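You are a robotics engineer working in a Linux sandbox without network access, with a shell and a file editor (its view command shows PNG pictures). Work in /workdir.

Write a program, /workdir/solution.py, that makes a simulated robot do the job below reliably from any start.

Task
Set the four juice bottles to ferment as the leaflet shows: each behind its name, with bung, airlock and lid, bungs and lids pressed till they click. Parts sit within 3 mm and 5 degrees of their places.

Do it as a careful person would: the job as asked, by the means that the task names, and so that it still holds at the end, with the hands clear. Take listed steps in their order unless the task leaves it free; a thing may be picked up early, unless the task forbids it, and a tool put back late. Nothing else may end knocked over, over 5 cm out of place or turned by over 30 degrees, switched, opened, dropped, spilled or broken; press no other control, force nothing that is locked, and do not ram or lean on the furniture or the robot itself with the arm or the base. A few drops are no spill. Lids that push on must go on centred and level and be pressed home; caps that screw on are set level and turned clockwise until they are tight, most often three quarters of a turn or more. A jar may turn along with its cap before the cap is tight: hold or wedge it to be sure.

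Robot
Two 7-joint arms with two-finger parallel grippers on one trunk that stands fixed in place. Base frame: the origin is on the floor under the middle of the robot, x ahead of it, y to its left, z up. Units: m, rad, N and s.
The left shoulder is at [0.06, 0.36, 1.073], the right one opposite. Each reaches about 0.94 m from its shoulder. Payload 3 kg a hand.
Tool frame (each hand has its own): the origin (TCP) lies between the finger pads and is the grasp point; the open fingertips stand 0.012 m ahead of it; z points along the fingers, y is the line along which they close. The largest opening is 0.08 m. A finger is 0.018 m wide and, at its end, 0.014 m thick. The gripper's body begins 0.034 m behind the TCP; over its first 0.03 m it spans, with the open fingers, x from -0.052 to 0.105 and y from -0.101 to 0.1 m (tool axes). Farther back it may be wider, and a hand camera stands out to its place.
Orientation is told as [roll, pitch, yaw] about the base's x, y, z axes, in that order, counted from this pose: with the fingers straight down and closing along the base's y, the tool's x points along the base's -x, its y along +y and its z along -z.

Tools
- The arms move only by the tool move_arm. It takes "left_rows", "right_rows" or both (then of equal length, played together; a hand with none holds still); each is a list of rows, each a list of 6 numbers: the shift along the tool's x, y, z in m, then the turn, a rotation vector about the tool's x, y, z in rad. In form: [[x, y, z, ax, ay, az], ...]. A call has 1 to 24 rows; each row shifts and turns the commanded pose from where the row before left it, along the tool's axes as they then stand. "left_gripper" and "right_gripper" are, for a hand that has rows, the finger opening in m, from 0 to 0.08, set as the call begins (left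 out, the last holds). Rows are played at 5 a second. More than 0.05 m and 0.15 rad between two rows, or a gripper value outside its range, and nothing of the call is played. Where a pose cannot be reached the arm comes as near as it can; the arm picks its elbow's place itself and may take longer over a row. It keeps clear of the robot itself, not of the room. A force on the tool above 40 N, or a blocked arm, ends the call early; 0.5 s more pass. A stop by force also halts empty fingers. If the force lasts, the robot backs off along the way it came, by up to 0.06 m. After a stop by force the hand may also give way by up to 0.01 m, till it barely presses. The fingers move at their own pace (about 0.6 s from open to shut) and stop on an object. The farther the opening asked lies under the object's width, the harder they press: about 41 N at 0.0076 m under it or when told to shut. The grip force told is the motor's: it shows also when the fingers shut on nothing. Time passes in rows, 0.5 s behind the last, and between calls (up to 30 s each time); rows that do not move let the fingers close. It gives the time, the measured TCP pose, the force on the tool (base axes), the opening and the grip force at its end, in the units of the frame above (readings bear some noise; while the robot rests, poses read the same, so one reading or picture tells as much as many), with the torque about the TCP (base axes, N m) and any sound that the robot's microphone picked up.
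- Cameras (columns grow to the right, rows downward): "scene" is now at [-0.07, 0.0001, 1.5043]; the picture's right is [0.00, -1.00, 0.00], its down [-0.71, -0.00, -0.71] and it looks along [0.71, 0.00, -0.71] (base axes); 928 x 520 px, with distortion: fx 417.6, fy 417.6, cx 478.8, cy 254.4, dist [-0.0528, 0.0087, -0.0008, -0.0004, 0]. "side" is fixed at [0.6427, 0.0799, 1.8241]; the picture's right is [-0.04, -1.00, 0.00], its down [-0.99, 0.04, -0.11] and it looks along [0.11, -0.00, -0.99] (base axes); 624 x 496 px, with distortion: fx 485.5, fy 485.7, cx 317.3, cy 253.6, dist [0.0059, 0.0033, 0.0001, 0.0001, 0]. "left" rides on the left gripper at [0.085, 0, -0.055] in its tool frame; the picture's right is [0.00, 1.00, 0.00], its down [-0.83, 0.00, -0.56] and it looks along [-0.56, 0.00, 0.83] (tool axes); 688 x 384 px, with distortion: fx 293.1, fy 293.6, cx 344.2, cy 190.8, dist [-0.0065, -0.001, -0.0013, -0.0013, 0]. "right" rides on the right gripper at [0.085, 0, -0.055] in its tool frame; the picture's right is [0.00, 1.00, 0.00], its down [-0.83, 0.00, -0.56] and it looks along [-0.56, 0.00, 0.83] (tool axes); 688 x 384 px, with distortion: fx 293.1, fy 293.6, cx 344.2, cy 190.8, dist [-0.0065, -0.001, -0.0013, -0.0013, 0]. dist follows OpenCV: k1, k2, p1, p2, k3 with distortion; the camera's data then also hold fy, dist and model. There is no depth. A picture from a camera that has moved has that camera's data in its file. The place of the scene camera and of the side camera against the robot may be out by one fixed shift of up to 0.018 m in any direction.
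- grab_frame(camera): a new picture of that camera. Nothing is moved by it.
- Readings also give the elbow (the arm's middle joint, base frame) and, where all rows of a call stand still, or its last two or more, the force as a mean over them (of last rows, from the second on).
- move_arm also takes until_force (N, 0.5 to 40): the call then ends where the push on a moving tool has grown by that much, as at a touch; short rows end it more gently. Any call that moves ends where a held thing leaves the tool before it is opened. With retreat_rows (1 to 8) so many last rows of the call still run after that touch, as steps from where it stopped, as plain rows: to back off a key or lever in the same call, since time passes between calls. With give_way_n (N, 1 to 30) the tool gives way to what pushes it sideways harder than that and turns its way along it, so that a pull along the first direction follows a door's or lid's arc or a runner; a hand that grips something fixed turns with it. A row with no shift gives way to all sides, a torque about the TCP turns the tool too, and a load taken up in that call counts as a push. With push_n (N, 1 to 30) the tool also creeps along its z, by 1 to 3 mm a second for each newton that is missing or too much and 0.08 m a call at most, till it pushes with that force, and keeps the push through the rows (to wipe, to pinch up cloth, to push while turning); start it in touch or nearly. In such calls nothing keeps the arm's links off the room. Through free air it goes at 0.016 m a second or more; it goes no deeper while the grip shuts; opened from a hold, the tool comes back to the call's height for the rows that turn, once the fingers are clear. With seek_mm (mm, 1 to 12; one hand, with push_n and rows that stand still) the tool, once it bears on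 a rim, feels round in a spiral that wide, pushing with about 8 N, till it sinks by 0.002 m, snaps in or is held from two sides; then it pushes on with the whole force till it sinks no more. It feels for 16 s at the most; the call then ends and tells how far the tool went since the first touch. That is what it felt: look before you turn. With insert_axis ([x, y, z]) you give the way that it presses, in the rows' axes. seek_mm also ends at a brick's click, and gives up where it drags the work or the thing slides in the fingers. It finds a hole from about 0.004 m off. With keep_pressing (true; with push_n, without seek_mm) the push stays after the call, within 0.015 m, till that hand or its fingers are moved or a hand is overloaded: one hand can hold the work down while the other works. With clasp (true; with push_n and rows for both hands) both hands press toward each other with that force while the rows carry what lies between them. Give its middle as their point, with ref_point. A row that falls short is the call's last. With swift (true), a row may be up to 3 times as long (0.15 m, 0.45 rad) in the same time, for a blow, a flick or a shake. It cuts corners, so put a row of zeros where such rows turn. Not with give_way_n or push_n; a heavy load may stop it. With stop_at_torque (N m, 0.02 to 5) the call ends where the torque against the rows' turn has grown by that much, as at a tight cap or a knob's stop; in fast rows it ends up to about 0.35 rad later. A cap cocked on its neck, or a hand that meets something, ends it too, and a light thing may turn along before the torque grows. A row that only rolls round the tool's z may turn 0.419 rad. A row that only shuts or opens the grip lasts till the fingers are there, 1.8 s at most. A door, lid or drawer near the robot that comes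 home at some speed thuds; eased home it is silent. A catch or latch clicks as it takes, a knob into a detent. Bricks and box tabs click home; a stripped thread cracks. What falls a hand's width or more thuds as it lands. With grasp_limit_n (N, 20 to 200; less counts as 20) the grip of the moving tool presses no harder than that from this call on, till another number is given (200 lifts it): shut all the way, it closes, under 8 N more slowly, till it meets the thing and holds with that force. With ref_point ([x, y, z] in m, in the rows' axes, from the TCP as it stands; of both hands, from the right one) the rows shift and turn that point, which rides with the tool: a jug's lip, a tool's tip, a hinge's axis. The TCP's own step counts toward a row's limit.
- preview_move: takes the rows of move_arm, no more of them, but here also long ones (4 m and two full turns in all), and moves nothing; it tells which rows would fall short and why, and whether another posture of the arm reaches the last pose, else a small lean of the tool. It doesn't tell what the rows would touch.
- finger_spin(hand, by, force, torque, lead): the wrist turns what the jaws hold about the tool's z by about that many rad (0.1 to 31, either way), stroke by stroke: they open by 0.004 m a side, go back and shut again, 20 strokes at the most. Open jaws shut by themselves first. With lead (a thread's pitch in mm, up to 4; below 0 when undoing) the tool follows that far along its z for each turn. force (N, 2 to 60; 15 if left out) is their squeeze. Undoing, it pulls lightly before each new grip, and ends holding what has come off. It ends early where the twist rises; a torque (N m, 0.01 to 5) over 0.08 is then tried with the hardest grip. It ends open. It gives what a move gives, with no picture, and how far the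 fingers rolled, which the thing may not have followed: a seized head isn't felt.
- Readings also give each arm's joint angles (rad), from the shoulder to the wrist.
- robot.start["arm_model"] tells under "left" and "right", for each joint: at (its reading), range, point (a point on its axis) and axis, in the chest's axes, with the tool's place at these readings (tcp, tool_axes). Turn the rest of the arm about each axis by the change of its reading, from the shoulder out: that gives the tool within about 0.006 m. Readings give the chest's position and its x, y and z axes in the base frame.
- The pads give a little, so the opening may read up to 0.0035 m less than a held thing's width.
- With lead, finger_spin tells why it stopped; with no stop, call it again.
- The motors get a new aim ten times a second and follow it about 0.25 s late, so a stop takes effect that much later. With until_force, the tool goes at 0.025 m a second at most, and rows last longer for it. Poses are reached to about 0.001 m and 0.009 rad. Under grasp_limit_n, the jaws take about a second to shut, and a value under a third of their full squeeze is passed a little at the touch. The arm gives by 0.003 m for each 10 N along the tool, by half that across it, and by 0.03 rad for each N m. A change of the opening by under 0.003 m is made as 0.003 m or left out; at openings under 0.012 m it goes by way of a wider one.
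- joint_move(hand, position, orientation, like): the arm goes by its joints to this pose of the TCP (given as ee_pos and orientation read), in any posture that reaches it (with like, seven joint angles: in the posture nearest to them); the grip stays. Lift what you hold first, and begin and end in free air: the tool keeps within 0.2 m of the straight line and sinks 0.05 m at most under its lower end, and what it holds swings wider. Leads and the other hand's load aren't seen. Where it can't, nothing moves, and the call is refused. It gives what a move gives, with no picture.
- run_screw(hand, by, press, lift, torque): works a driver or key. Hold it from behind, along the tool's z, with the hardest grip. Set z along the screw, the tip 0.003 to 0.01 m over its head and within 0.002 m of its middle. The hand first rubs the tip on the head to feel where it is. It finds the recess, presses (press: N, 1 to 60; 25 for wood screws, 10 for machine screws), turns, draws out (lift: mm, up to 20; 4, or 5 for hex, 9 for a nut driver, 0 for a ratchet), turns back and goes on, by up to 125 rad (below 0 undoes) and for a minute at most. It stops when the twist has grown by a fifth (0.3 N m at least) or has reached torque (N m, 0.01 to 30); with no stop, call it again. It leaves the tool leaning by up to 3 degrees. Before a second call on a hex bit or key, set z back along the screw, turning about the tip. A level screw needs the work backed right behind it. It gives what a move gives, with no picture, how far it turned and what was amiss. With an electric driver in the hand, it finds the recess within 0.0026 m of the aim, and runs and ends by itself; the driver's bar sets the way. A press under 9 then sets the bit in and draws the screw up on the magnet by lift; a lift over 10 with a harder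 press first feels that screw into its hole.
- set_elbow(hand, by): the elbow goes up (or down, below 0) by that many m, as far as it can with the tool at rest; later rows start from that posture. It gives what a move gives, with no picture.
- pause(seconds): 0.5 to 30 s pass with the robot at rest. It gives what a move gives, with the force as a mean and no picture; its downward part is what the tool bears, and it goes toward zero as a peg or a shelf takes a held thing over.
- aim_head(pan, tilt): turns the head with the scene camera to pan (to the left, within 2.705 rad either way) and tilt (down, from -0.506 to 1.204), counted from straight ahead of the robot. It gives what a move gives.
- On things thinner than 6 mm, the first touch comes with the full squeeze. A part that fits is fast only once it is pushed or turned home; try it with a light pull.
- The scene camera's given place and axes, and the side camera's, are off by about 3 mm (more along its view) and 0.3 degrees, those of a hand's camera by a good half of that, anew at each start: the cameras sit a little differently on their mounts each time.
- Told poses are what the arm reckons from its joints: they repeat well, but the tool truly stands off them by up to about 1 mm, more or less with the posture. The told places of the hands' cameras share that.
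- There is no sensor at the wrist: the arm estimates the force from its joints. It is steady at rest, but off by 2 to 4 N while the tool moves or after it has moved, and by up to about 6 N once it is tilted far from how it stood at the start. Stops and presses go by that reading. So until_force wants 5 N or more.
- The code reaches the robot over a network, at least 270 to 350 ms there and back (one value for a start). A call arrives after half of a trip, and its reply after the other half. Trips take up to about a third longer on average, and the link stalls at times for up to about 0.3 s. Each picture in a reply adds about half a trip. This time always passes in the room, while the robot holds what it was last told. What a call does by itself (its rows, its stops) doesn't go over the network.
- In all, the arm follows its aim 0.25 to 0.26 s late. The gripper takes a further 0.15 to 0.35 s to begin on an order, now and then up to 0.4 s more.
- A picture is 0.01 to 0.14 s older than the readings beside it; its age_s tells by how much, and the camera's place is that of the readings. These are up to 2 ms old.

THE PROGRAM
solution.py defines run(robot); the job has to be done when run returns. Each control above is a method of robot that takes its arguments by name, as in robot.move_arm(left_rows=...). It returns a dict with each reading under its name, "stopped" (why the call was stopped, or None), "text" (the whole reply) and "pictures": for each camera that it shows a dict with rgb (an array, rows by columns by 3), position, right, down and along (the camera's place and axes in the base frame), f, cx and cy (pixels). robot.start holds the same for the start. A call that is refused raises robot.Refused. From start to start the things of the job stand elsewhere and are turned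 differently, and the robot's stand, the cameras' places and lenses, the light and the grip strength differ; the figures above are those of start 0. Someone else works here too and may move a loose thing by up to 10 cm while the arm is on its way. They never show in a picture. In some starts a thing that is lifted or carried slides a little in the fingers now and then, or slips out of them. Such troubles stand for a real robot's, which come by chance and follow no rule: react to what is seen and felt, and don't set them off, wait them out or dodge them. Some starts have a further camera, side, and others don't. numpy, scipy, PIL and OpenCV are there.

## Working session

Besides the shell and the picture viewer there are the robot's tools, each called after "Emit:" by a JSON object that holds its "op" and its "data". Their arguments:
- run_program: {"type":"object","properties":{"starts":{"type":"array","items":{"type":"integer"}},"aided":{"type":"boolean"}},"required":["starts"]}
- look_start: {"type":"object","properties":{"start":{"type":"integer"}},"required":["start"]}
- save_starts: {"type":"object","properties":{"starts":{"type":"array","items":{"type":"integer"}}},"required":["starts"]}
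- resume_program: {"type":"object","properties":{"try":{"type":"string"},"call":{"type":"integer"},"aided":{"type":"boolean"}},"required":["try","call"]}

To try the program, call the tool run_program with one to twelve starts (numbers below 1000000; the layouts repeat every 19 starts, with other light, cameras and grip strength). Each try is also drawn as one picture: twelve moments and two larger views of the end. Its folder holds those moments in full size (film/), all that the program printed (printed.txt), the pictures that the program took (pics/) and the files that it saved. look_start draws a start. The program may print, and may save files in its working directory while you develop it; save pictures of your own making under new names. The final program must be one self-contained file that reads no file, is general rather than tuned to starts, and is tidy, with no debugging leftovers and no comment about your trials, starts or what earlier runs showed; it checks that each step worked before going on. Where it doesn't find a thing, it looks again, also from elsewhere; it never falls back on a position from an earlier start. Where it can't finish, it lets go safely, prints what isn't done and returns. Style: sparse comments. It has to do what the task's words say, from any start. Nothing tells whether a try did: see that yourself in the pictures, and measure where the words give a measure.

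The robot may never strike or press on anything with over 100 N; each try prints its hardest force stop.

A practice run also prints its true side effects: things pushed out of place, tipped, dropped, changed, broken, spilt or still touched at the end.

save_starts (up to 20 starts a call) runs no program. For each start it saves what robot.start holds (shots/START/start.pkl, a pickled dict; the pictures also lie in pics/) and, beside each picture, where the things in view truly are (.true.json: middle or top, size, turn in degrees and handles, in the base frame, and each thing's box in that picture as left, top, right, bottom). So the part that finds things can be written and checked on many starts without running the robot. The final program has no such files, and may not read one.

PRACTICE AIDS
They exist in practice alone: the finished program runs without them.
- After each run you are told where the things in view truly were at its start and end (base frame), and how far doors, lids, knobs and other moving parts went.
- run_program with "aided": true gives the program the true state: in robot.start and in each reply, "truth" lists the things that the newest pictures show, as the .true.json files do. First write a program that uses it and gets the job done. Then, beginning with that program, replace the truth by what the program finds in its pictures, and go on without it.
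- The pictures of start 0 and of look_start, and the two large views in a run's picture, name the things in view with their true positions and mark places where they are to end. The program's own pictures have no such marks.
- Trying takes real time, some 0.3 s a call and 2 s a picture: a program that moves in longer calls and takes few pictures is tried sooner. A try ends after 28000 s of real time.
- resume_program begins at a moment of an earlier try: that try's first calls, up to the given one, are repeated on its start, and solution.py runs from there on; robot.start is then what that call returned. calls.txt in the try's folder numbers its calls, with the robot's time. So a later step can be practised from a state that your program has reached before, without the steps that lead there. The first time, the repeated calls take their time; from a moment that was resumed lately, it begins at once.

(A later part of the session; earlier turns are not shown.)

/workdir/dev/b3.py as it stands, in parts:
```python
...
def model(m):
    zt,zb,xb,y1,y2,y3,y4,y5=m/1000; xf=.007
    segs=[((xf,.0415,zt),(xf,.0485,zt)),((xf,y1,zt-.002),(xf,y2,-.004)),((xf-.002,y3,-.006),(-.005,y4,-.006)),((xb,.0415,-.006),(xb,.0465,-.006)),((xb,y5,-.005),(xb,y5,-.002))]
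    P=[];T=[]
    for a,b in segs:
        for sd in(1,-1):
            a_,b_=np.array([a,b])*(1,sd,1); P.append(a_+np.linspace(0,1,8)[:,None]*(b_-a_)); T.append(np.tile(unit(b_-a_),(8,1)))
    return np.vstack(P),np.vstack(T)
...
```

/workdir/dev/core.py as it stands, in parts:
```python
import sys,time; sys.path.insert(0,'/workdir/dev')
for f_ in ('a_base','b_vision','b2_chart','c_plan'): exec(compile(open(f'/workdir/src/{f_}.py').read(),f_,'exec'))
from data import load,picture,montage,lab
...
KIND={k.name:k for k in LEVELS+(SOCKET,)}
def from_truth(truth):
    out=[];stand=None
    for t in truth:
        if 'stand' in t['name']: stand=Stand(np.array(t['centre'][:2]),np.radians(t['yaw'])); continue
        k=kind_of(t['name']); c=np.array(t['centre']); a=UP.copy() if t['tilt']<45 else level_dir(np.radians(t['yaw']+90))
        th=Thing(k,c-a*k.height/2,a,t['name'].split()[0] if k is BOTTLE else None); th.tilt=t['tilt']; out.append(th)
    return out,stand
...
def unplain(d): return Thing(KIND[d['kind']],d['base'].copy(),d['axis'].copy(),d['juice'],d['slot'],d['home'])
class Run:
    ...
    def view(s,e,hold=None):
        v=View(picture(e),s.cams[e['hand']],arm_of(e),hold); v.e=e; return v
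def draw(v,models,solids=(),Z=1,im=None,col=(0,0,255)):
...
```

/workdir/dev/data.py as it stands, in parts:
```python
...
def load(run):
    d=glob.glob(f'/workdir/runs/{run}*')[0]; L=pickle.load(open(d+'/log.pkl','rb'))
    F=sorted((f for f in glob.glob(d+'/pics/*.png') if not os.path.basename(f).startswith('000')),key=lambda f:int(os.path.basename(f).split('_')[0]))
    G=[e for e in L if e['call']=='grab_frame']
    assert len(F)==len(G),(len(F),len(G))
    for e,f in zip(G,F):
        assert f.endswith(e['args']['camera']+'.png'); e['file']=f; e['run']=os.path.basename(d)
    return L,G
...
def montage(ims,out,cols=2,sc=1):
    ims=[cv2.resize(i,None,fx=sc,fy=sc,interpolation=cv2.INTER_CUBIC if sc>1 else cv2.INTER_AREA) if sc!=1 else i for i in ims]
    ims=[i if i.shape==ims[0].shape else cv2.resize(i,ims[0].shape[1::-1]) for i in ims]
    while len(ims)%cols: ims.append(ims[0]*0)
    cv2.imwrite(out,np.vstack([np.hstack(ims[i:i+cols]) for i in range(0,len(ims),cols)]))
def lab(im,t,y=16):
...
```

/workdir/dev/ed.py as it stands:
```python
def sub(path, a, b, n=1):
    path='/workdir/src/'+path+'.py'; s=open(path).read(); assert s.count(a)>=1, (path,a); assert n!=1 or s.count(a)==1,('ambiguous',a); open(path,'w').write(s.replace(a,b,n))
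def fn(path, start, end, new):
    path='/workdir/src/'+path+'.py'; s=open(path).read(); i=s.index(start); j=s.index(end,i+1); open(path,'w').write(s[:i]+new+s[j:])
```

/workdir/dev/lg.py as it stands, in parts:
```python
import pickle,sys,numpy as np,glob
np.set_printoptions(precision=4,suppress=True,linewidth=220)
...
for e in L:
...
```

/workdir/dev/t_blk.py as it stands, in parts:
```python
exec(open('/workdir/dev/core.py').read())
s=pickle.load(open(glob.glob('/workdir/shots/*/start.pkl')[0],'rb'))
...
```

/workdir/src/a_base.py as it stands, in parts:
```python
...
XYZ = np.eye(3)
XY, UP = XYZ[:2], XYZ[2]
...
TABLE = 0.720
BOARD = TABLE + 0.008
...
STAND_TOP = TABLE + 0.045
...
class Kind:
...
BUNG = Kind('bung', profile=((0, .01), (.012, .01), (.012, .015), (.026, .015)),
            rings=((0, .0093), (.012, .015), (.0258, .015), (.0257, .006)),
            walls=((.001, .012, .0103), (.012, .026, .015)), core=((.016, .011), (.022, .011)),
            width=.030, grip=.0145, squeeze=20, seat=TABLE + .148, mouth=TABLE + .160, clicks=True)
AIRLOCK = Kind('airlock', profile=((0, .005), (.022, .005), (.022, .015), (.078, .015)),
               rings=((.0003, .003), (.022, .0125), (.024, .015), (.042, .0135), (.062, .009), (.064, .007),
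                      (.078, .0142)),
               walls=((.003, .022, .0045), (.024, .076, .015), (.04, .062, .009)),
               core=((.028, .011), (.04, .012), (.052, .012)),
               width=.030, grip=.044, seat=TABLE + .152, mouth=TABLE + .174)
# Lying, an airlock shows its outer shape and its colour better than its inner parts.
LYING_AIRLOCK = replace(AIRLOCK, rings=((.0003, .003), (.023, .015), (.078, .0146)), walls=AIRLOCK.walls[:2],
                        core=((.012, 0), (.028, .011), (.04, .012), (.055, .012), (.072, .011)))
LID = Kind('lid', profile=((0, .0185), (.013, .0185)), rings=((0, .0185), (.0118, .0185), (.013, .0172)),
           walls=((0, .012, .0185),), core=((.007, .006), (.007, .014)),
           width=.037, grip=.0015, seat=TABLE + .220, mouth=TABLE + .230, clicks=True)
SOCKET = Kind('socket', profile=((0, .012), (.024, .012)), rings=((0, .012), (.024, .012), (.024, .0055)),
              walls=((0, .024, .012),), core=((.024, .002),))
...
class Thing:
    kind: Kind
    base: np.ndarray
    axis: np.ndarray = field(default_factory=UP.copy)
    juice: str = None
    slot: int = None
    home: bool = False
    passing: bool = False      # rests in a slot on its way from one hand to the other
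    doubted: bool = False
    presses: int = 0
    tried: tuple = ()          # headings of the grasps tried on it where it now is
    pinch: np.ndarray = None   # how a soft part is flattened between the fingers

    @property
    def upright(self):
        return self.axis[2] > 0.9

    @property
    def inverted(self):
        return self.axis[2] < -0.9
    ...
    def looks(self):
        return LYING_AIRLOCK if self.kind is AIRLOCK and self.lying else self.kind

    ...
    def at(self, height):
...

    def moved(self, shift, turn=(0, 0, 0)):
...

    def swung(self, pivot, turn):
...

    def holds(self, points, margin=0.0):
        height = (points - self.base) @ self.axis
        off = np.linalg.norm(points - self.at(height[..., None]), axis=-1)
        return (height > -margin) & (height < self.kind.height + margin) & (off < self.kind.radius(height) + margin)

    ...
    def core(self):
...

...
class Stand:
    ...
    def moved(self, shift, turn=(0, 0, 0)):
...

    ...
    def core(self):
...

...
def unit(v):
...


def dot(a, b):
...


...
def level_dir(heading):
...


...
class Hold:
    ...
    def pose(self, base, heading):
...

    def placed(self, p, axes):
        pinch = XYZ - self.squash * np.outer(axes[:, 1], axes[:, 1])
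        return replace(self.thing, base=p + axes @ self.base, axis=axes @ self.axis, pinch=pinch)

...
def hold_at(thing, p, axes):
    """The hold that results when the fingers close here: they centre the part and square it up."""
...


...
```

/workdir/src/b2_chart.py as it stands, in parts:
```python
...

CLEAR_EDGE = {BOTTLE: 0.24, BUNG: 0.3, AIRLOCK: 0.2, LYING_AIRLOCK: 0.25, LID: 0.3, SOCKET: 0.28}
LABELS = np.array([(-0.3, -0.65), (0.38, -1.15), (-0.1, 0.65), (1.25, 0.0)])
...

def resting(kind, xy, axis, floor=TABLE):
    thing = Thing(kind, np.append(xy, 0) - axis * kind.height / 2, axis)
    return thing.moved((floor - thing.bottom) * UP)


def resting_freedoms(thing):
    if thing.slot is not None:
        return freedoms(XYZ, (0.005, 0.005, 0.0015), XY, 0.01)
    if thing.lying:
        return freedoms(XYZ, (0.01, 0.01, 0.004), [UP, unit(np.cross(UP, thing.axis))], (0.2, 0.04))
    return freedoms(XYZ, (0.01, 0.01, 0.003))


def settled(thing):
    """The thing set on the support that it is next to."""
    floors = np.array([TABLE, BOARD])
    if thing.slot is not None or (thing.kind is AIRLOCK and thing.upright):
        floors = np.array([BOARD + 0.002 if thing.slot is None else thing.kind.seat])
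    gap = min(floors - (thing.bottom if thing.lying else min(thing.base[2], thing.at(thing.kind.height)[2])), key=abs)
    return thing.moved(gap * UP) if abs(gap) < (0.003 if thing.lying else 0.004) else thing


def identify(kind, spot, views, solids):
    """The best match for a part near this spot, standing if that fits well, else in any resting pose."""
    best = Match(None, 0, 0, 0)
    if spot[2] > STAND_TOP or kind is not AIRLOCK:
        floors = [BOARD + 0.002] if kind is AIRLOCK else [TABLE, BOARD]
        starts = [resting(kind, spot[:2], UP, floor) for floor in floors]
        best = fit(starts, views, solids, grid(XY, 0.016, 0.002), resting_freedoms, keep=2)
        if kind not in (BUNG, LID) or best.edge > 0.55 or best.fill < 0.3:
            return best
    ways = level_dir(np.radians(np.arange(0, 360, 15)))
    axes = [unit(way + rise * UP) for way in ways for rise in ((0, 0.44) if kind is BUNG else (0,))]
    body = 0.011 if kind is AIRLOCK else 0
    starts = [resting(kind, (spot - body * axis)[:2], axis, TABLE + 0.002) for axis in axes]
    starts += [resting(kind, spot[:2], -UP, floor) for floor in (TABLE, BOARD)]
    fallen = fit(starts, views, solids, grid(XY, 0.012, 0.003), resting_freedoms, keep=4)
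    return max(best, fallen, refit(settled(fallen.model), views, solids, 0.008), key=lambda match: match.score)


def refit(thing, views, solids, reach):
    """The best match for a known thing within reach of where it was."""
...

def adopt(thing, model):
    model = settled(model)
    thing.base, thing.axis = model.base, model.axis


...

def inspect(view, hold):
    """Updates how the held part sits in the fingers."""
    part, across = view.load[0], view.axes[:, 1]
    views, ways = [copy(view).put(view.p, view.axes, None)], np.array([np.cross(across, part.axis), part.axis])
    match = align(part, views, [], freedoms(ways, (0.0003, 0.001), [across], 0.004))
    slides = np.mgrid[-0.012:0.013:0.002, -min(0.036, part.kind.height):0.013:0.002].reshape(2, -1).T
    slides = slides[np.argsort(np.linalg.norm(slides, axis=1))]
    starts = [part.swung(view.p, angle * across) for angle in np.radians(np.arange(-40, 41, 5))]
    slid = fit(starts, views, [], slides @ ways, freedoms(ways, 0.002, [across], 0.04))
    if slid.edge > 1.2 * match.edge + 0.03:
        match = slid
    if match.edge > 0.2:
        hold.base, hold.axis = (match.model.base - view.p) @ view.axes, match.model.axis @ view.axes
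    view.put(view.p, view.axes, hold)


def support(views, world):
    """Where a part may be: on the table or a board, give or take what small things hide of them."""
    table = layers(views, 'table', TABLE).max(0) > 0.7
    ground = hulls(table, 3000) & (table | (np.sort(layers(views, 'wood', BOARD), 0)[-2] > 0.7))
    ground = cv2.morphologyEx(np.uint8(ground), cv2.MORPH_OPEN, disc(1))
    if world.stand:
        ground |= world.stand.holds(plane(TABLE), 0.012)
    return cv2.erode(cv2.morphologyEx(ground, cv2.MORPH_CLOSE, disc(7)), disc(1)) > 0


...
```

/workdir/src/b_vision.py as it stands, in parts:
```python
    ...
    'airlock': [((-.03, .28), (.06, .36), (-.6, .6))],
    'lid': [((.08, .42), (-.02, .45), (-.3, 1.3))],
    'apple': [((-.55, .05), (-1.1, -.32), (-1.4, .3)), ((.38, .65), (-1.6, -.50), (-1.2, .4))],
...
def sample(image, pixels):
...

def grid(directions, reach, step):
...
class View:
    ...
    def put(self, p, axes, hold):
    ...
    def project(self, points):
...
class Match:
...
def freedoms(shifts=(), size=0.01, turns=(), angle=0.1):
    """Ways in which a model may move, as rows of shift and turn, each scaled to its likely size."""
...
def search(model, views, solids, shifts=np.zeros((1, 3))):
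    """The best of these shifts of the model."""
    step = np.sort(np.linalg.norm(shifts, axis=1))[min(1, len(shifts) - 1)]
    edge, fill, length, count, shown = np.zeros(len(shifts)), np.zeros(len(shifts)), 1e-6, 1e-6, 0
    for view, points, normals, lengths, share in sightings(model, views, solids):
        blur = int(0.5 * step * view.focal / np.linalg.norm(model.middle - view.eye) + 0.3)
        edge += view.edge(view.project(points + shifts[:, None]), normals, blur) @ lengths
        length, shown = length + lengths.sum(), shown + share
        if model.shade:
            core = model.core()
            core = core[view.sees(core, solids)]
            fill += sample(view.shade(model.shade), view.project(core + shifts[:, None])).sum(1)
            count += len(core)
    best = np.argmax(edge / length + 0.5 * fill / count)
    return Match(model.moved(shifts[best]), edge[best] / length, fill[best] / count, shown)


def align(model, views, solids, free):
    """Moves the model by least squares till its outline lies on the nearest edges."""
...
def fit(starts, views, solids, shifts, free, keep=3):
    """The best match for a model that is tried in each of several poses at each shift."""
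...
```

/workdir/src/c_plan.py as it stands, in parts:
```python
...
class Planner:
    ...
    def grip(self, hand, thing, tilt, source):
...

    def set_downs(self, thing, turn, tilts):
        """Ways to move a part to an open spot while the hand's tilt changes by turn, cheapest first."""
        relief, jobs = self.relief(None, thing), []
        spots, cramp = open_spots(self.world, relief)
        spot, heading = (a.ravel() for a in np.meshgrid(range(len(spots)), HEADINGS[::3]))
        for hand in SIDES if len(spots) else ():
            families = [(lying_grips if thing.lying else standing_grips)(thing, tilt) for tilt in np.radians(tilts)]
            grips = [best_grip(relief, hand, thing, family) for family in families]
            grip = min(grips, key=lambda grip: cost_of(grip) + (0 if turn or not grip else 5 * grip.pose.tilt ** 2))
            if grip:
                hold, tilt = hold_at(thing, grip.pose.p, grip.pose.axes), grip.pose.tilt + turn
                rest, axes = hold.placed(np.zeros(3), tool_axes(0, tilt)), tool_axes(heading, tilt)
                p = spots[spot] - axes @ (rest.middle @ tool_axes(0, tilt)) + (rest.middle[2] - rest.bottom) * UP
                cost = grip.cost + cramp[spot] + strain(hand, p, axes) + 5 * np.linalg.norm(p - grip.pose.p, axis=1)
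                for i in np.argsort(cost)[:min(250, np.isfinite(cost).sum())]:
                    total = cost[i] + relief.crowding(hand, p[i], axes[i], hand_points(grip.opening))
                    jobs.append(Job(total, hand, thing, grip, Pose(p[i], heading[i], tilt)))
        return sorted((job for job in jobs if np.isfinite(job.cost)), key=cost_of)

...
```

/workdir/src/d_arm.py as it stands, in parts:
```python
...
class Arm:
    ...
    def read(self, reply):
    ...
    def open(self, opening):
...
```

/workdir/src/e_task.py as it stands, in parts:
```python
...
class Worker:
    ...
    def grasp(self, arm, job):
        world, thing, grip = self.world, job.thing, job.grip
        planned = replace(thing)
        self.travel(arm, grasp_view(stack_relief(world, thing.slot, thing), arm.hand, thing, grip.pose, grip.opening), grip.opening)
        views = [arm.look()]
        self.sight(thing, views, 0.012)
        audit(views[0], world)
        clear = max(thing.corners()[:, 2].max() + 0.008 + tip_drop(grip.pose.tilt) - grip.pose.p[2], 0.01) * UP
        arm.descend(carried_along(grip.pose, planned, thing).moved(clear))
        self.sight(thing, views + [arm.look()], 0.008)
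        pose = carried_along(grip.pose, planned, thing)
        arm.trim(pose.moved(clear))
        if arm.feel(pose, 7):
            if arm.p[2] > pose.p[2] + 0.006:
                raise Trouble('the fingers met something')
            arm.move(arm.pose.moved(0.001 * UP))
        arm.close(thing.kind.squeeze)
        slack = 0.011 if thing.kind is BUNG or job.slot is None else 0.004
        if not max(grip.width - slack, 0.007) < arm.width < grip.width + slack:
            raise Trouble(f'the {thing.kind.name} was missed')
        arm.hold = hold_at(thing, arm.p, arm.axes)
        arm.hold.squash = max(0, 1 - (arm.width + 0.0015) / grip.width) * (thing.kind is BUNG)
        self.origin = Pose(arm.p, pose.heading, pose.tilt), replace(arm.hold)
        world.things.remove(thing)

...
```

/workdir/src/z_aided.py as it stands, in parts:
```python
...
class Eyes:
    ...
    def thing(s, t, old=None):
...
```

View /tmp/m.png

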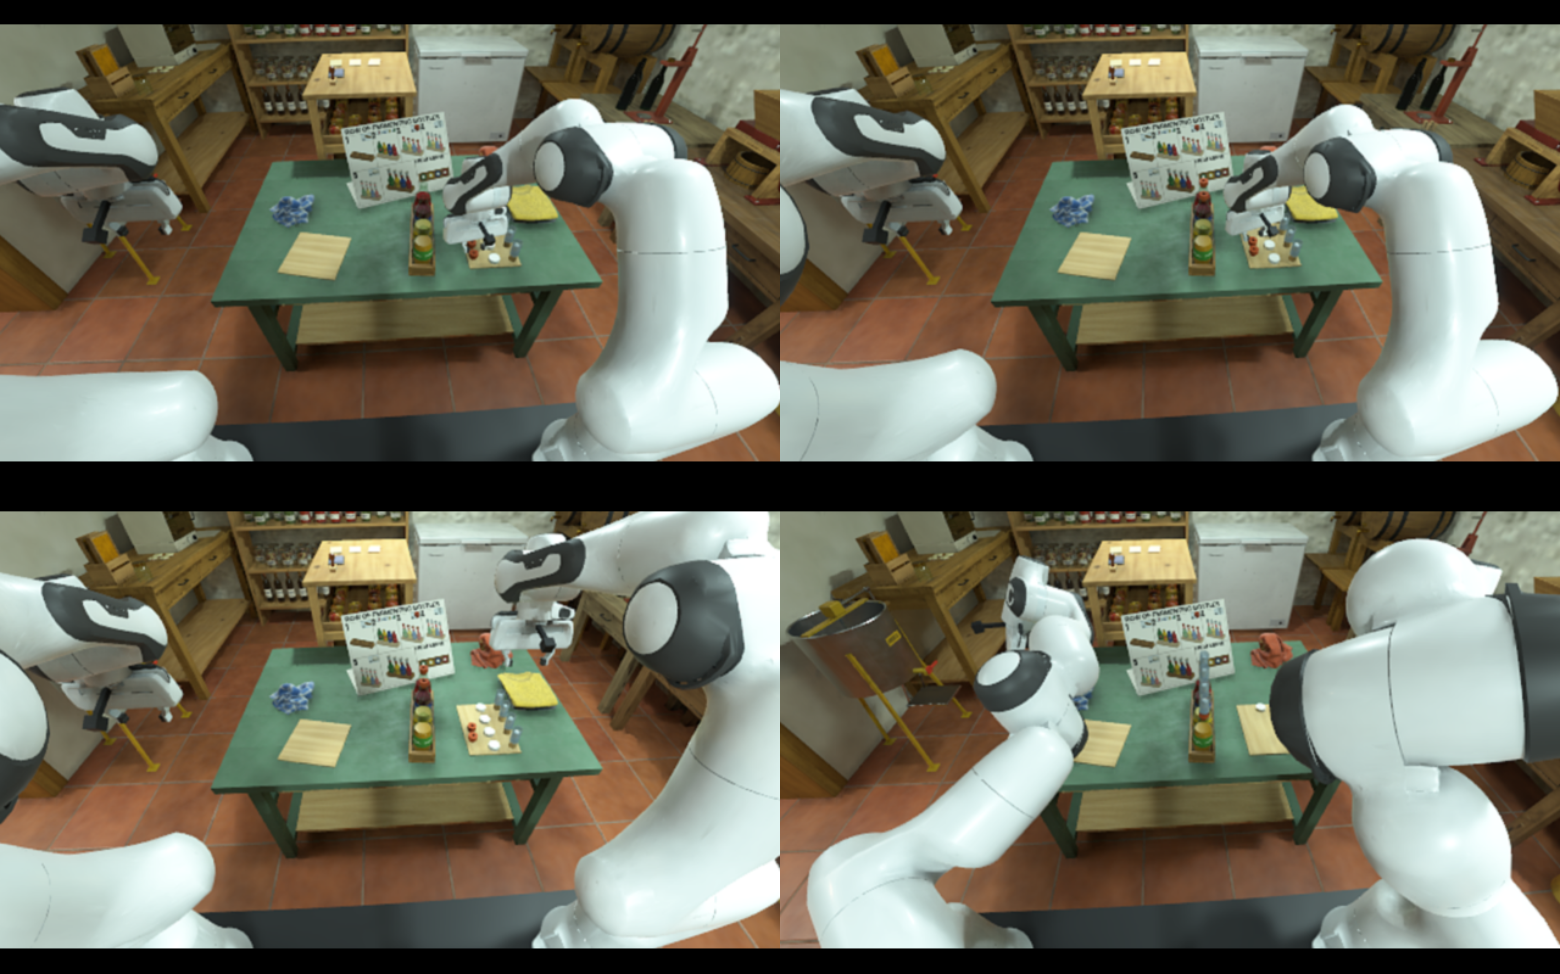

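View /workdir/start0/pics/000_side.png

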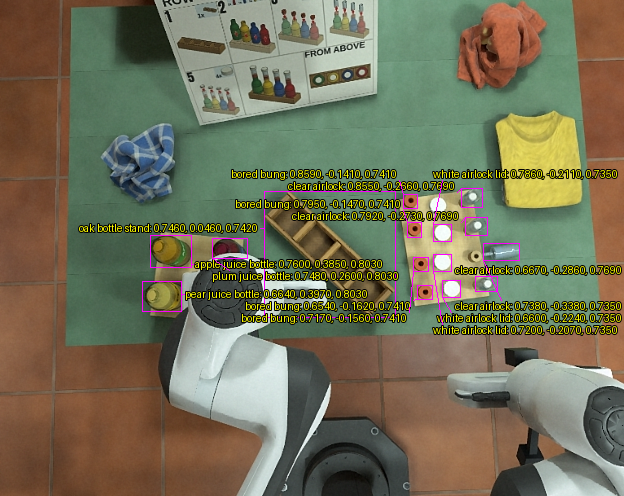

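```bash
cd /workdir; grep -rh -i "out of reach" runs/00*/ --include=*.txt | cut -c1-500 | head -5; grep -n -E "^ *(204|919|920|921)\b" runs/010_start100/calls.txt runs/010_start115/calls.txt | cut -c1-400; head -3 runs/010_start115/calls.txt | cut -c1-300; python3 dev/lg.py 010_start100 200 207 | cut -c1-200;  python3 dev/lg.py 010_start115 917 925 | cut -c1-200
```

```text
go right t 35.4 pos [0.6762, -0.0232, 0.8664] err [-3.8 -3.2  6.4] aerr [ 0.81 -2.04 -3.13] F [-3.3, 0.2, 2.3] w 0.08 0.0 q [0.36, 1.374, 0.754, 0.428, -0.796, 1.937, -0.082]   {'right hand out of reach, approached as far as the arm can': 'row 7 (row 7: the arm is stretched; short by 0.008 m and 0.07 rad)'}
right hand out of reach, approached as far as the arm can: row 1
go left t 14.1 pos [0.7827, 0.11, 1.0006] err [-17.3  10.    0.6] aerr [-0.61 -0.33  3.96] F [0.4, -0.6, -2.9] w 0.08 0.2 Fm None T [0.26, -0.13, -0.26]   {'left hand out of reach, approached as far as the arm can': 'row 5 (row 5: the arm is stretched; short by 0.021 m and 0.07 rad)'}
go right t 49.8 pos [0.7825, -0.1118, 1.0] err [-17.5 -11.8   0. ] aerr [ 0.72 -0.17 -4.09] F [1.8, 0.8, 1.6] w 0.08 0.0 Fm None T [0.01, 0.12, 0.07]   {'right hand out of reach, approached as far as the arm can': 'row 5 (row 5: the arm is stretched; short by 0.021 m and 0.07 rad)'}
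runs/010_start100/calls.txt:204:204 409.4 s move_arm
runs/010_start100/calls.txt:919:919 1761.8 s move_arm
runs/010_start100/calls.txt:920:920 1766.1 s move_arm
runs/010_start100/calls.txt:921:921 1769.4 s move_arm
runs/010_start115/calls.txt:204:204 398.2 s move_arm
runs/010_start115/calls.txt:919:919 1757.5 s move_arm
runs/010_start115/calls.txt:920:920 1758.6 s set_elbow
runs/010_start115/calls.txt:921:921 1760.2 s move_arm
1 4.2 s move_arm
2 7.1 s move_arm
3 7.4 s grab_frame
200 404.4 {'right_rows': 1} [0.8076, -0.1166, 0.9521] F [1.48, 0.77, 0.16] w 0.0238 18.5  
201    pic check_hold 
202 407.2 {'right_rows': 4} [0.841, -0.1233, 0.9194] F [1.62, 0.66, -0.94] w 0.0286 23.8  
203    pic check_hold 
204 409.4 {'right_rows': 3} [0.8353, -0.1209, 0.9116] F [0.0, 0.4, -1.6] w 0.0289 22.7  
205 415.2 {'right_rows': 24} [0.6367, -0.2683, 0.7951] F [0.1, 0.2, -0.2] w 0.0289 22.5  
206 416.5 {'right_rows': 2} [0.6373, -0.2682, 0.7945] F [0.07, 0.33, -0.46] w 0.0289 22.9  
207 417.5 {'right_rows': 1} [0.6363, -0.2671, 0.7946] F [-0.1, 0.6, -0.7] w 0.0289 22.8  
917 1753.4 {'right_rows': 5} [0.7146, -0.4453, 0.8116] F [-1.49, 1.44, -1.18] w 0.0439 0.0  
918 1756.4 {'right_rows': 9} [0.7138, -0.4452, 1.0002] F [-1.0, -0.3, -0.22] w 0.0439 0.1  
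919 1757.5 {'right_rows': 3} [0.7136, -0.4449, 0.999] F [-0.5, -0.2, -0.4] w 0.0439 0.0  
920 1758.6 {'hand': 'right', 'by': 0.3} [0.7137, -0.4449, 0.999] F [-0.7, -0.2, -0.3] w 0.0439 0.0  
921 1760.2 {'right_rows': 5} [0.7133, -0.4446, 0.9988] F [-0.7, 0.0, -0.5] w 0.0439 0.1  
922 1762.1 {'right_rows': 5} [0.7131, -0.4444, 0.9993] F [-1.0, 0.09, -1.55] w 0.0439 0.1  
923 1766.6 {'right_rows': 15, 'right_gripper': 0.08} [0.6199, -0.0802, 1.0499] F [0.03, 0.3, -0.17] w 0.0798 0.1  
924    pic look_from 
925 1769.7 {'right_rows': 8, 'right_gripper': 0.08} [0.7195, -0.2201, 1.0501] F [0.2, -0.93, -1.44] w 0.0798 0.0  
```

```bash
cd /workdir; cat > dev/t_rim.py <<'E'
exec(open('/workdir/dev/core.py').read())
ims=[];cols=[]
R=Run('010_start100')
for e in R.G:
    if e['n']<890 or e['tag'] not in('grasp','set_down') : continue
    T,_=from_truth(e['reply']['truth']); E=[unplain(d) for d in e['things'] if d['kind']=='lid']
    C=[t for t in T if t.kind is LID]; C+=[t for t in E if all(np.linalg.norm(t.middle-c.middle)>.015 for c in C)]
    C=[t for t in C if np.linalg.norm(t.middle-e['p'])<.13]
    v=R.view(e)
    for t in C:
        m=max((refit(s,[v],[],.006) for s in [t]+([t.moved(0,np.pi/2*UP)] if t.lying else [])),key=lambda m:m.edge)
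        if m.edge<.35 or m.shown<.7: continue
        t=m.model
        if dot(v.eye-t.middle,t.axis)>0: t=t.moved(0,np.pi*unit(np.cross(t.axis,(1,2,3))))
        el=np.degrees(np.arcsin(-dot(unit(v.eye-t.base),t.axis)))
        sc=[search(replace(t,kind=replace(LID,rings=((0,r),),walls=())),[v],[]).edge for r in (.015,.0155,.016,.0165)]
        cols.append(np.median(sample(v.colour,v.project(t.core())),0))
        q=v.project(t.middle); rad=int(.026*v.focal/np.linalg.norm(t.middle-v.eye)); im=cv2.copyMakeBorder(draw(v,[]),200,200,200,200,0); x,y=(q+200).astype(int)
        im=cv2.resize(im[y-rad:y+rad,x-rad:x+rad],(150,150),interpolation=cv2.INTER_CUBIC)
        ims.append(lab(lab(im,'%d el%d d%d'%(e['n'],el,1000*np.linalg.norm(t.middle-v.eye))),' '.join('%d'%(100*s) for s in sc),142))
print(len(ims)); montage(ims[:90],'/tmp/m.png',10); print(np.percentile(cols,[0,5,25,50,100],axis=0))
E
python3 dev/t_rim.py
```

```text
69
[[ 0.14 -0.06 -0.37]
 [ 0.18 -0.05 -0.13]
 [ 0.22  0.13  0.33]
 [ 0.23  0.15  0.57]
 [ 0.3   0.21  0.86]]
```

View /tmp/m.png

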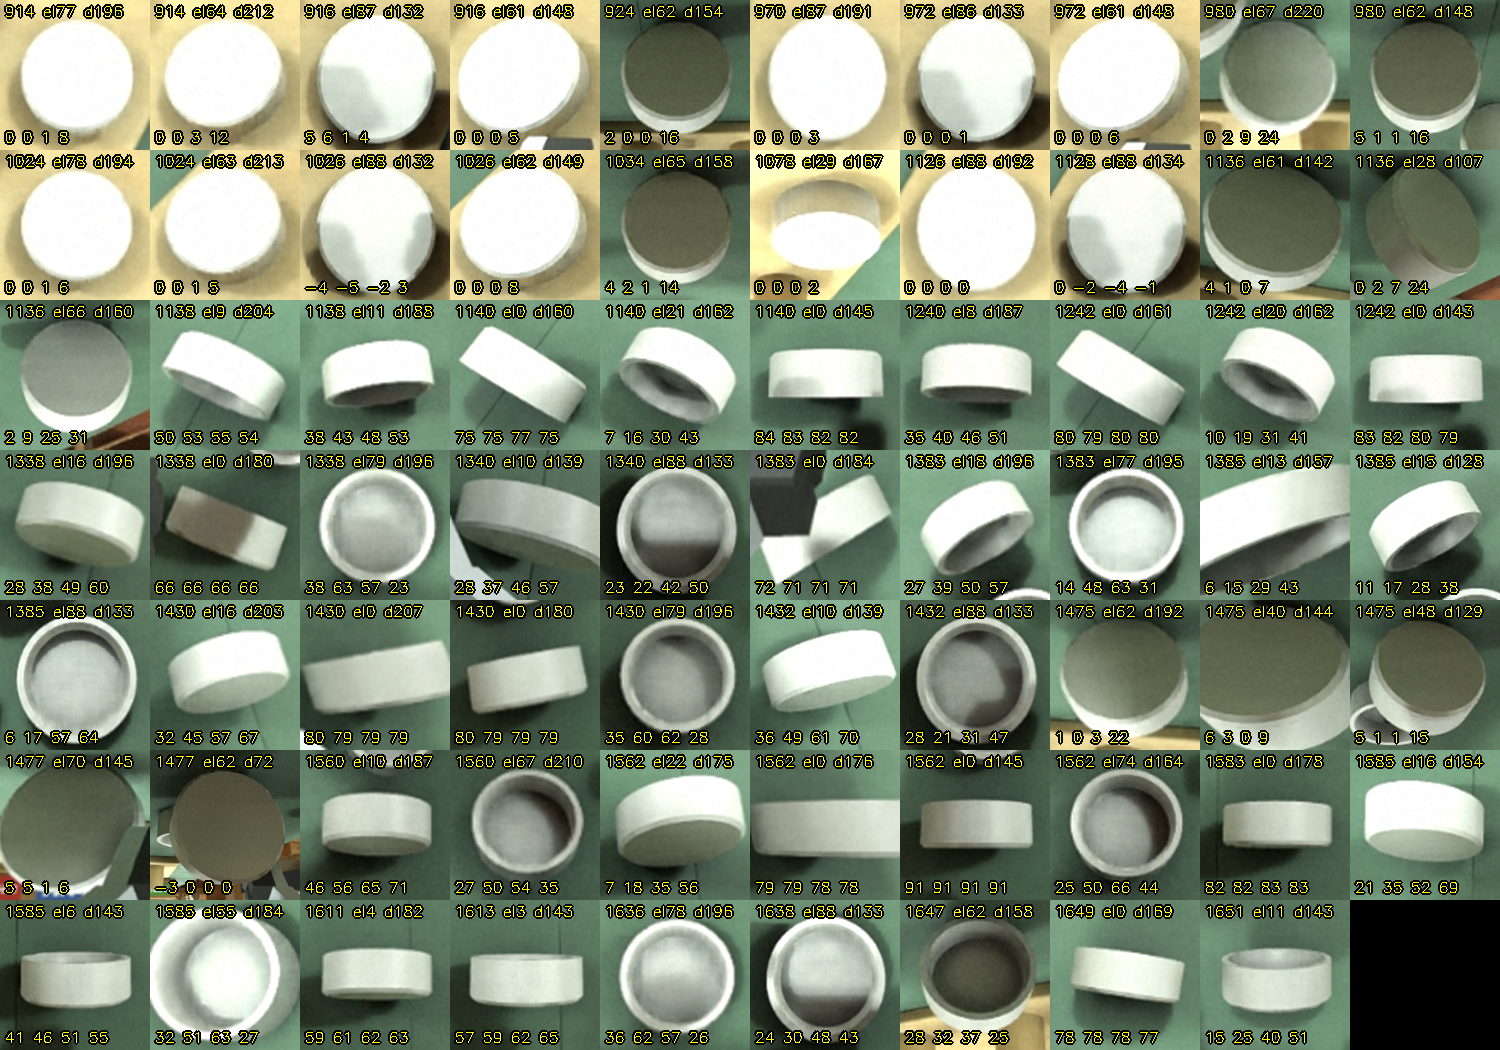

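```bash
cd /workdir; cp -r src old/src_v2; cat > /tmp/e1.py <<'E'
exec(open('/workdir/dev/ed.py').read())
# base
sub('a_base',"walls=((0, .012, .0185),), core=((.007, .006), (.007, .014)),","walls=((0, .012, .0185),), core=((.012, .006), (.012, .013), (.006, .0175)),")
sub('a_base',"SOCKET = Kind(","LID_RIM = replace(LID, rings=((0, .015), (0, .0155), (0, .016)), walls=())\nSOCKET = Kind(")
sub('a_base',"# Lying, an airlock shows its outer shape and its colour better than its inner parts.\nLYING_AIRLOCK = replace(AIRLOCK, rings=((.0003, .003), (.023, .015), (.078, .0146)), walls=AIRLOCK.walls[:2],\n                        core=",
 "# From the side, an airlock shows its outer shape and its colour better than its inner parts.\nAIRLOCK_SIDE = replace(AIRLOCK, rings=((.0003, .003), (.023, .015), (.078, .0146)), walls=AIRLOCK.walls[:2],\n                       core=")
sub('a_base',"return LYING_AIRLOCK if self.kind is AIRLOCK and self.lying else self.kind","return AIRLOCK_SIDE if self.kind is AIRLOCK and (self.lying or self.pinch is not None) else self.kind")
sub('a_base',"    doubted: bool = False\n    presses","    doubted: bool = False\n    faced: bool = False        # it has been seen which side of a lid is the hollow one\n    presses")
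sub('a_base',"# how a soft part is flattened between the fingers","# how a held part is flattened between the fingers")
sub('a_base',"    def holds(self, points, margin=0.0):\n        height = (points","""    def flipped(self):
        return replace(self, base=self.at(self.kind.height), axis=-self.axis)

    def set_on(self, floor):
        return self.moved((floor - self.bottom) * UP)

    def holds(self, points, margin=0.0):
        height = (points""")
# vision
sub('b_vision',"'lid': [((.08, .42), (-.02, .45), (-.3, 1.3))],","'lid': [((.08, .42), (-.02, .45), (-.3, 1.3)), ((.12, .30), (-.10, .30), (-.7, .1))],")
sub('b_vision',"edge, fill, length, count, shown = np.zeros(len(shifts)), np.zeros(len(shifts)), 1e-6, 1e-6, 0","edge, fill, length, count, shown = np.zeros(len(shifts)), np.full(len(shifts), 0.2), 1e-6, 0.5, 0")
sub('b2_chart',"LYING_AIRLOCK: 0.25","AIRLOCK_SIDE: 0.25")
fn('b2_chart','def resting(kind','def adopt(','''def resting(kind, xy, axis, floor=TABLE):
    return Thing(kind, np.append(xy, 0) - axis * kind.height / 2, axis).set_on(floor)


def resting_freedoms(thing):
    if thing.slot is not None:
        return freedoms(XYZ, (0.005, 0.005, 0.0015), XY, 0.01)
    if thing.lying:
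        return freedoms(XYZ, (0.01, 0.01, 0.0002), [UP], 0.2)
    return freedoms(XYZ, (0.01, 0.01, 0.003))


def leaning_freedoms(thing):
    return freedoms(XYZ, (0.01, 0.01, 0.004), [UP, unit(np.cross(UP, thing.axis))], (0.2, 0.08))


def flat_axes(kind, heading):
    """The ways a part lies on a flat top; a bung may also rest on its plug."""
    return [unit(level_dir(heading) + rise * UP) for rise in ((0, 0.44) if kind is BUNG else (0,))]


def settled(thing):
    """The standing thing set on the support that it is next to."""
    floors = np.array([TABLE, BOARD])
    if thing.slot is not None or (thing.kind is AIRLOCK and thing.upright):
        floors = np.array([BOARD + 0.002 if thing.slot is None else thing.kind.seat])
    gap = min(floors - min(thing.base[2], thing.at(thing.kind.height)[2]), key=abs)
    return thing.moved(gap * UP) if abs(gap) < 0.004 and not thing.lying else thing


def identify(kind, spot, views, solids):
    """The best match for a part near this spot, standing if that fits well, else in any resting pose."""
    best = Match(None, 0, 0, 0)
    if spot[2] > STAND_TOP or kind is not AIRLOCK:
        floors = [BOARD + 0.002] if kind is AIRLOCK else [TABLE, BOARD]
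        starts = [resting(kind, spot[:2], UP, floor) for floor in floors]
        best = fit(starts, views, solids, grid(XY, 0.016, 0.002), resting_freedoms, keep=2)
        if kind not in (BUNG, LID) or best.edge > 0.55 or best.fill < 0.3:
            return best
    axes = [axis for heading in np.radians(np.arange(0, 180 if kind is LID else 360, 15)) for axis in flat_axes(kind, heading)]
    body = 0.011 if kind is AIRLOCK else 0
    starts = [resting(kind, (spot - body * axis)[:2], axis, TABLE + 0.002) for axis in axes]
    starts += [resting(kind, spot[:2], -UP, floor) for floor in (TABLE, BOARD) if kind is not LID]
    rough = fit(starts, views, solids, grid(XY, 0.012, 0.003), resting_freedoms, keep=4)
    fallen = refit(rough.model, views, solids, 0.008)
    return fallen if fallen.score > best.score + 0.03 else best


def refit(thing, views, solids, reach):
    """The best match for a known thing within reach of where it was."""
    shifts = grid(XY, reach, max(0.001, reach / 8))
    if thing.lying and thing.slot is None:
        return refit_lying(thing, views, solids, shifts)
    starts = [thing]
    if thing.slot is not None:
        starts += [replace(thing, base=np.append(thing.base[:2], thing.kind.seat), axis=UP)]
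    elif thing.kind is not SOCKET and not (thing.kind is AIRLOCK and thing.upright):
        ends = [thing, thing.flipped()] if thing.kind is BUNG else [thing]
        starts = [end.set_on(floor) for end in ends for floor in (TABLE, BOARD)]
    return fit(starts, views, solids, shifts, resting_freedoms)


def refit_lying(thing, views, solids, shifts):
    """It is taken to lie flat unless a leaning pose fits plainly better."""
    kind = thing.kind
    pivot = 0.05 if kind is AIRLOCK else kind.height / 2
    headings = [thing.heading + end + turn for end in ((0,) if kind is LID else (0, np.pi)) for turn in (-0.3, -0.15, 0, 0.15, 0.3)]
    poses = [replace(thing, base=thing.at(pivot) - pivot * axis, axis=axis) for heading in headings for axis in flat_axes(kind, heading)]
    flat = fit([pose.set_on(floor) for pose in poses for floor in (TABLE, BOARD)], views, solids, shifts, resting_freedoms)
    across = unit(np.cross(UP, flat.model.axis))
    starts = [flat.model.moved(0, pitch * across).set_on(floor) for pitch in np.linspace(-0.36, 0.36, 7) for floor in (TABLE, BOARD)]
    leaning = fit(starts, views, solids, grid(XY, 0.006, 0.002), leaning_freedoms)
    return leaning if leaning.edge > 1.15 * flat.edge + 0.03 and leaning.model.bottom > TABLE - 0.0015 else flat


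def face(lid, view, solids):
    """Turns a lid's record so that its hollow side is where this picture shows it, if it shows a face well."""
    near = lid if dot(view.eye - lid.middle, lid.axis) < 0 else lid.flipped()
    rim = search(replace(near, kind=LID_RIM), [view], solids)
    if dot(unit(near.base - view.eye), near.axis) > 0.45 and rim.shown > 0.5:
        adopt(lid, near if rim.edge > 0.2 else near.flipped())
        lid.faced = True


''')
fn('b2_chart','def inspect(','def support(','''def inspect(view, hold):
    """Updates how the held part sits in the fingers. It counts as slid or turned only on plain evidence."""
    kind, across = hold.thing.kind, view.axes[:, 1]
    hold.squash = max(0, 1 - (view.width + 0.0015) / kind.width) if kind is BUNG else 0
    part, views = hold.placed(view.p, view.axes), [copy(view).put(view.p, view.axes, None)]
    ways = np.array([np.cross(across, part.axis), part.axis])
    match = align(part, views, [], freedoms(ways, (0.0003, 0.001), [across], 0.004))
    slides = np.mgrid[-0.012:0.013:0.002, -min(0.036, kind.height):0.013:0.002].reshape(2, -1).T
    slides = slides[np.argsort(np.linalg.norm(slides, axis=1))] @ ways
    slid = fit([part], views, [], slides, freedoms(ways, 0.002, [across], 0.004))
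    starts = [part.swung(view.p, angle * across) for angle in np.radians(np.arange(-40, 41, 5))]
    turned = fit(starts, views, [], slides, freedoms(ways, 0.002, [across], 0.04))
    for rival in (slid, turned):
        if rival.edge > 1.25 * match.edge + 0.05:
            match = rival
    if match.edge > 0.2:
        hold.base, hold.axis = (match.model.base - view.p) @ view.axes, match.model.axis @ view.axes
    view.put(view.p, view.axes, hold)


''')
sub('e_task',"        arm.hold.squash = max(0, 1 - (arm.width + 0.0015) / grip.width) * (thing.kind is BUNG)\n","")
E
python3 /tmp/e1.py; cat > dev/t_hold.py <<'E'
exec(open('/workdir/dev/core.py').read())
res={}; sl={}
rng=np.random.default_rng(0)
for run in sys.argv[1:]:
    R=Run(run)
    for e in R.G:
        if not e.get('hold'): continue
        k=KIND[e['hold'][0]['kind']]; T,_=from_truth(e['reply']['truth'])
        mid=e['p']+e['axes']@(e['hold'][1]+e['hold'][2]*k.height/2)
        t=min((t for t in T if t.kind is k),key=lambda t:np.linalg.norm(t.middle-mid),default=None)
        if t is None or np.linalg.norm(t.middle-mid)>.03 or 3<t.tilt<88 or t.tilt>92: continue
        if t.lying and dot(t.axis,e['axes']@e['hold'][2])<0: t=t.flipped()
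        t.juice=e['hold'][0]['juice']
        h0=hold_at(t,e['p'],e['axes']); v=R.view(e); h=replace(h0); inspect(v,h)
        d=1000*(h.base-h0.base); res.setdefault(k.name,[]).append([*d,np.degrees(h.tilt-h0.tilt),search(v.load[0],[copy(v).put(v.p,v.axes,None)],[]).edge])
        if np.linalg.norm(d)>2.6: print(run,e['n'],k.name,d,np.degrees(h.tilt-h0.tilt),res[k.name][-1][-1],round(np.degrees(h0.tilt)))
        if e['n']%3==0:
            s=rng.uniform(.002,.008); h=replace(h0,base=h0.base+s*(UP@e['axes'])); inspect(v,h)
            sl.setdefault(k.name,[]).append([1000*s,*(1000*(h.base-h0.base)@e['axes'].T)])
for k,a in res.items():
    a=np.array(a); print(k,len(a),'mean',a.mean(0),'sd',a.std(0),'min edge',a[:,4].min())
    b=np.array(sl[k]); bad=np.linalg.norm(b[:,1:],axis=1)>2.5; print('    slides missed',bad.sum(),'of',len(b),b[bad].round(1).tolist()[:6])
E
time python3 dev/t_hold.py 010_start103 010_start114 010_start115 010_start100
```

```text
010_start114 220 airlock [ 7.06 -0.    2.02] 14.643892363490865 0.3825561696733193 0
010_start115 983 airlock [-4.83  0.    0.54] -0.010510033816826818 0.34259904567321825 0
010_start115 985 airlock [-5.04 -0.    0.45] -0.024866824030364443 0.29661896096558693 0
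010_start100 282 bung [ 4.53  0.   -4.86] 29.844899168130407 0.4080276813413472 1
bottle 48 mean [-0.26  0.    0.17 -0.08  0.5 ] sd [0.43 0.   0.47 0.1  0.04] min edge 0.4266748929823901
    slides missed 0 of 17 []
bung 154 mean [-0.01  0.   -0.39  0.05  0.56] sd [0.42 0.   0.85 2.47 0.05] min edge 0.3687513926960086
    slides missed 1 of 55 [[8.0, 0.4, 2.3, -1.3]]
airlock 59 mean [-0.22  0.   -0.31  0.25  0.38] sd [1.38 0.   0.7  1.91 0.06] min edge 0.2552946509009588
    slides missed 10 of 19 [[7.6, 0.0, -0.0, 7.6], [6.9, -0.0, -0.0, 6.5], [5.7, -0.1, -0.1, 4.1], [4.3, 0.1, -0.0, 4.0], [8.0, 16.9, 9.8, -9.5], [7.9, 0.0, 0.0, 7.9]]
lid 34 mean [-0.01 -0.   -0.23 -0.3   0.59] sd [0.46 0.   0.81 1.41 0.07] min edge 0.43235145393549523
    slides missed 0 of 10 []
real	0m40.118s
user	0m39.832s
sys	0m0.896s
```

```bash
cd /workdir; cat > dev/t_hold2.py <<'E'
exec(open('/workdir/dev/core.py').read())
ims=[];D=[]
for run in ['010_start103','010_start114','010_start115','010_start100']:
    R=Run(run)
    for e in R.G:
        if not e.get('hold') or e['hold'][0]['kind']!='airlock': continue
        k=AIRLOCK; T,_=from_truth(e['reply']['truth'])
        mid=e['p']+e['axes']@(e['hold'][1]+e['hold'][2]*k.height/2)
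        t=min((t for t in T if t.kind is k),key=lambda t:np.linalg.norm(t.middle-mid),default=None)
        if t is None or np.linalg.norm(t.middle-mid)>.03 or 3<t.tilt<88 or t.tilt>92: continue
        if t.lying and dot(t.axis,e['axes']@e['hold'][2])<0: t=t.flipped()
        h0=hold_at(t,e['p'],e['axes']); v=R.view(e); D.append((v,h0))
        if (run[-3:],e['n']) in (('114',220),('115',983),('115',840),('103',245)):
            Z=5; im=draw(v,[replace(h0.placed(v.p,v.axes),pinch=None,kind=replace(AIRLOCK))],Z=Z); ims.append(im[140*Z:384*Z,285*Z:405*Z])
pickle.dump(1,open('/tmp/x','wb')); montage(ims,'/tmp/m.png',4,.65)
E
python3 dev/t_hold2.py
```

```text
(no output)
```

View /tmp/m.png

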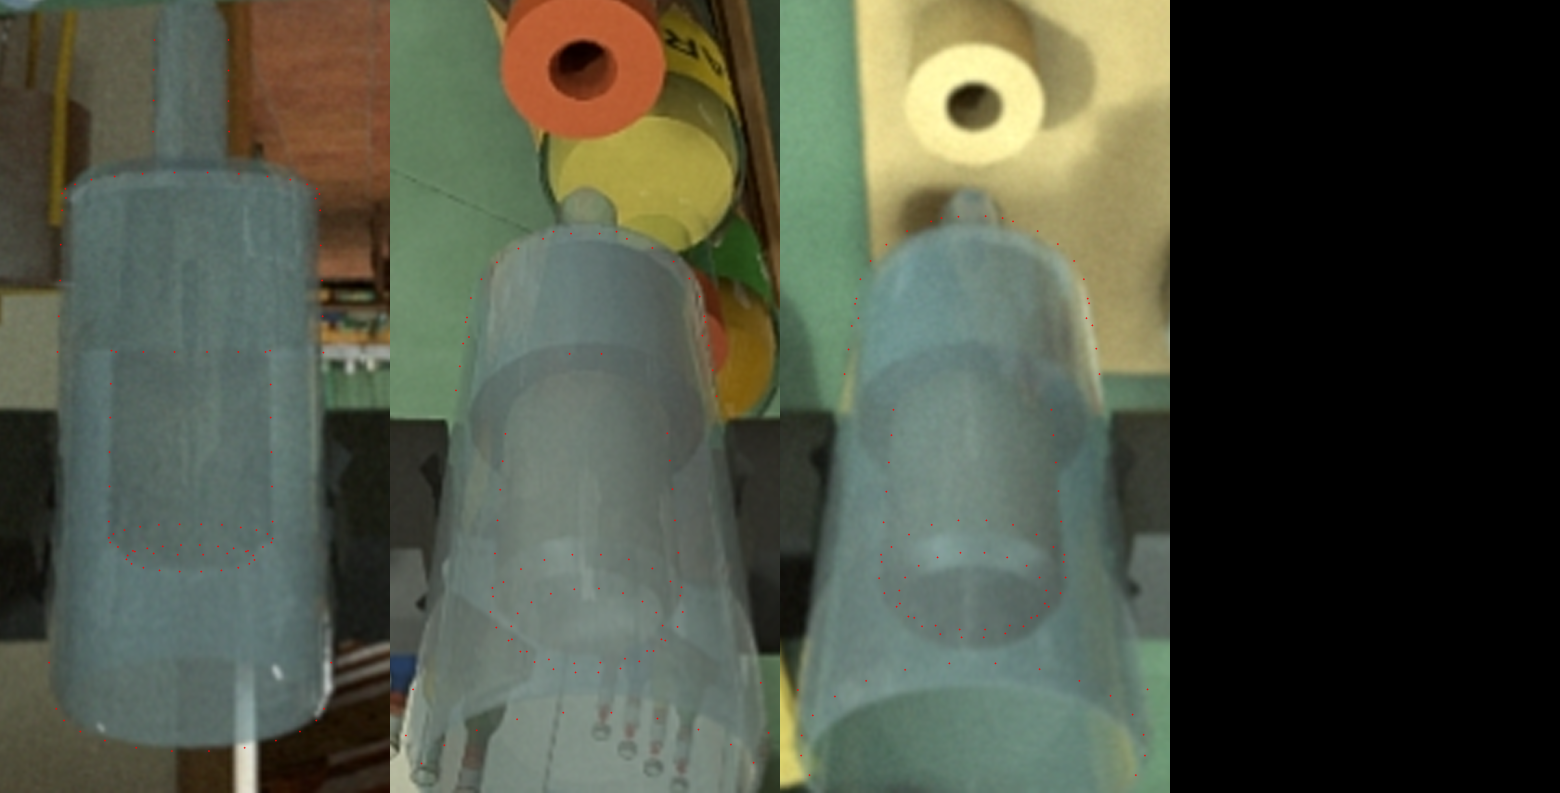

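```bash
cd /workdir; cat > /tmp/e2.py <<'E'
exec(open('/workdir/dev/ed.py').read())
sub('a_base',"return AIRLOCK_SIDE if self.kind is AIRLOCK and (self.lying or self.pinch is not None) else self.kind","return self.seen_as or (AIRLOCK_SIDE if self.kind is AIRLOCK and self.lying else self.kind)")
sub('a_base',"# how a held part is flattened between the fingers","# how a soft part is flattened between the fingers\n    seen_as: Kind = None")
sub('a_base',"        return replace(self.thing, base=p + axes @ self.base, axis=axes @ self.axis, pinch=pinch)",
"        looks = AIRLOCK_SIDE if self.thing.kind is AIRLOCK and self.tilt > 0.45 else self.thing.kind\n        return replace(self.thing, base=p + axes @ self.base, axis=axes @ self.axis, pinch=pinch, seen_as=looks)")
sub('b2_chart',"replace(near, kind=LID_RIM)","replace(near, seen_as=LID_RIM)")
E
python3 /tmp/e2.py; time python3 dev/t_hold.py 010_start103 010_start114 010_start115 010_start100; python3 dev/data.py /tmp/m.png 2 1 010_start100:282,280
```

```text
010_start100 282 bung [ 4.53  0.   -4.86] 29.844899168130407 0.4080276813413472 1
bottle 48 mean [-0.26  0.    0.17 -0.08  0.5 ] sd [0.43 0.   0.47 0.1  0.04] min edge 0.4266748929823901
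    slides missed 0 of 17 []
bung 154 mean [-0.01  0.   -0.39  0.05  0.56] sd [0.42 0.   0.85 2.47 0.05] min edge 0.3687513926960086
    slides missed 1 of 55 [[8.0, 0.4, 2.3, -1.3]]
airlock 59 mean [-0.02  0.   -0.13  0.06  0.35] sd [0.28 0.   0.61 0.1  0.07] min edge 0.08588822151671849
    slides missed 4 of 19 [[5.7, -0.0, -0.0, 5.7], [4.3, 0.1, -0.0, 3.0], [7.8, 4.5, -0.0, -2.4], [7.3, 3.4, -0.0, -2.4]]
lid 34 mean [-0.01 -0.   -0.23 -0.3   0.59] sd [0.46 0.   0.81 1.41 0.07] min edge 0.43235145393549523
    slides missed 0 of 10 []
real	0m42.399s
user	0m42.400s
sys	0m0.808s
```

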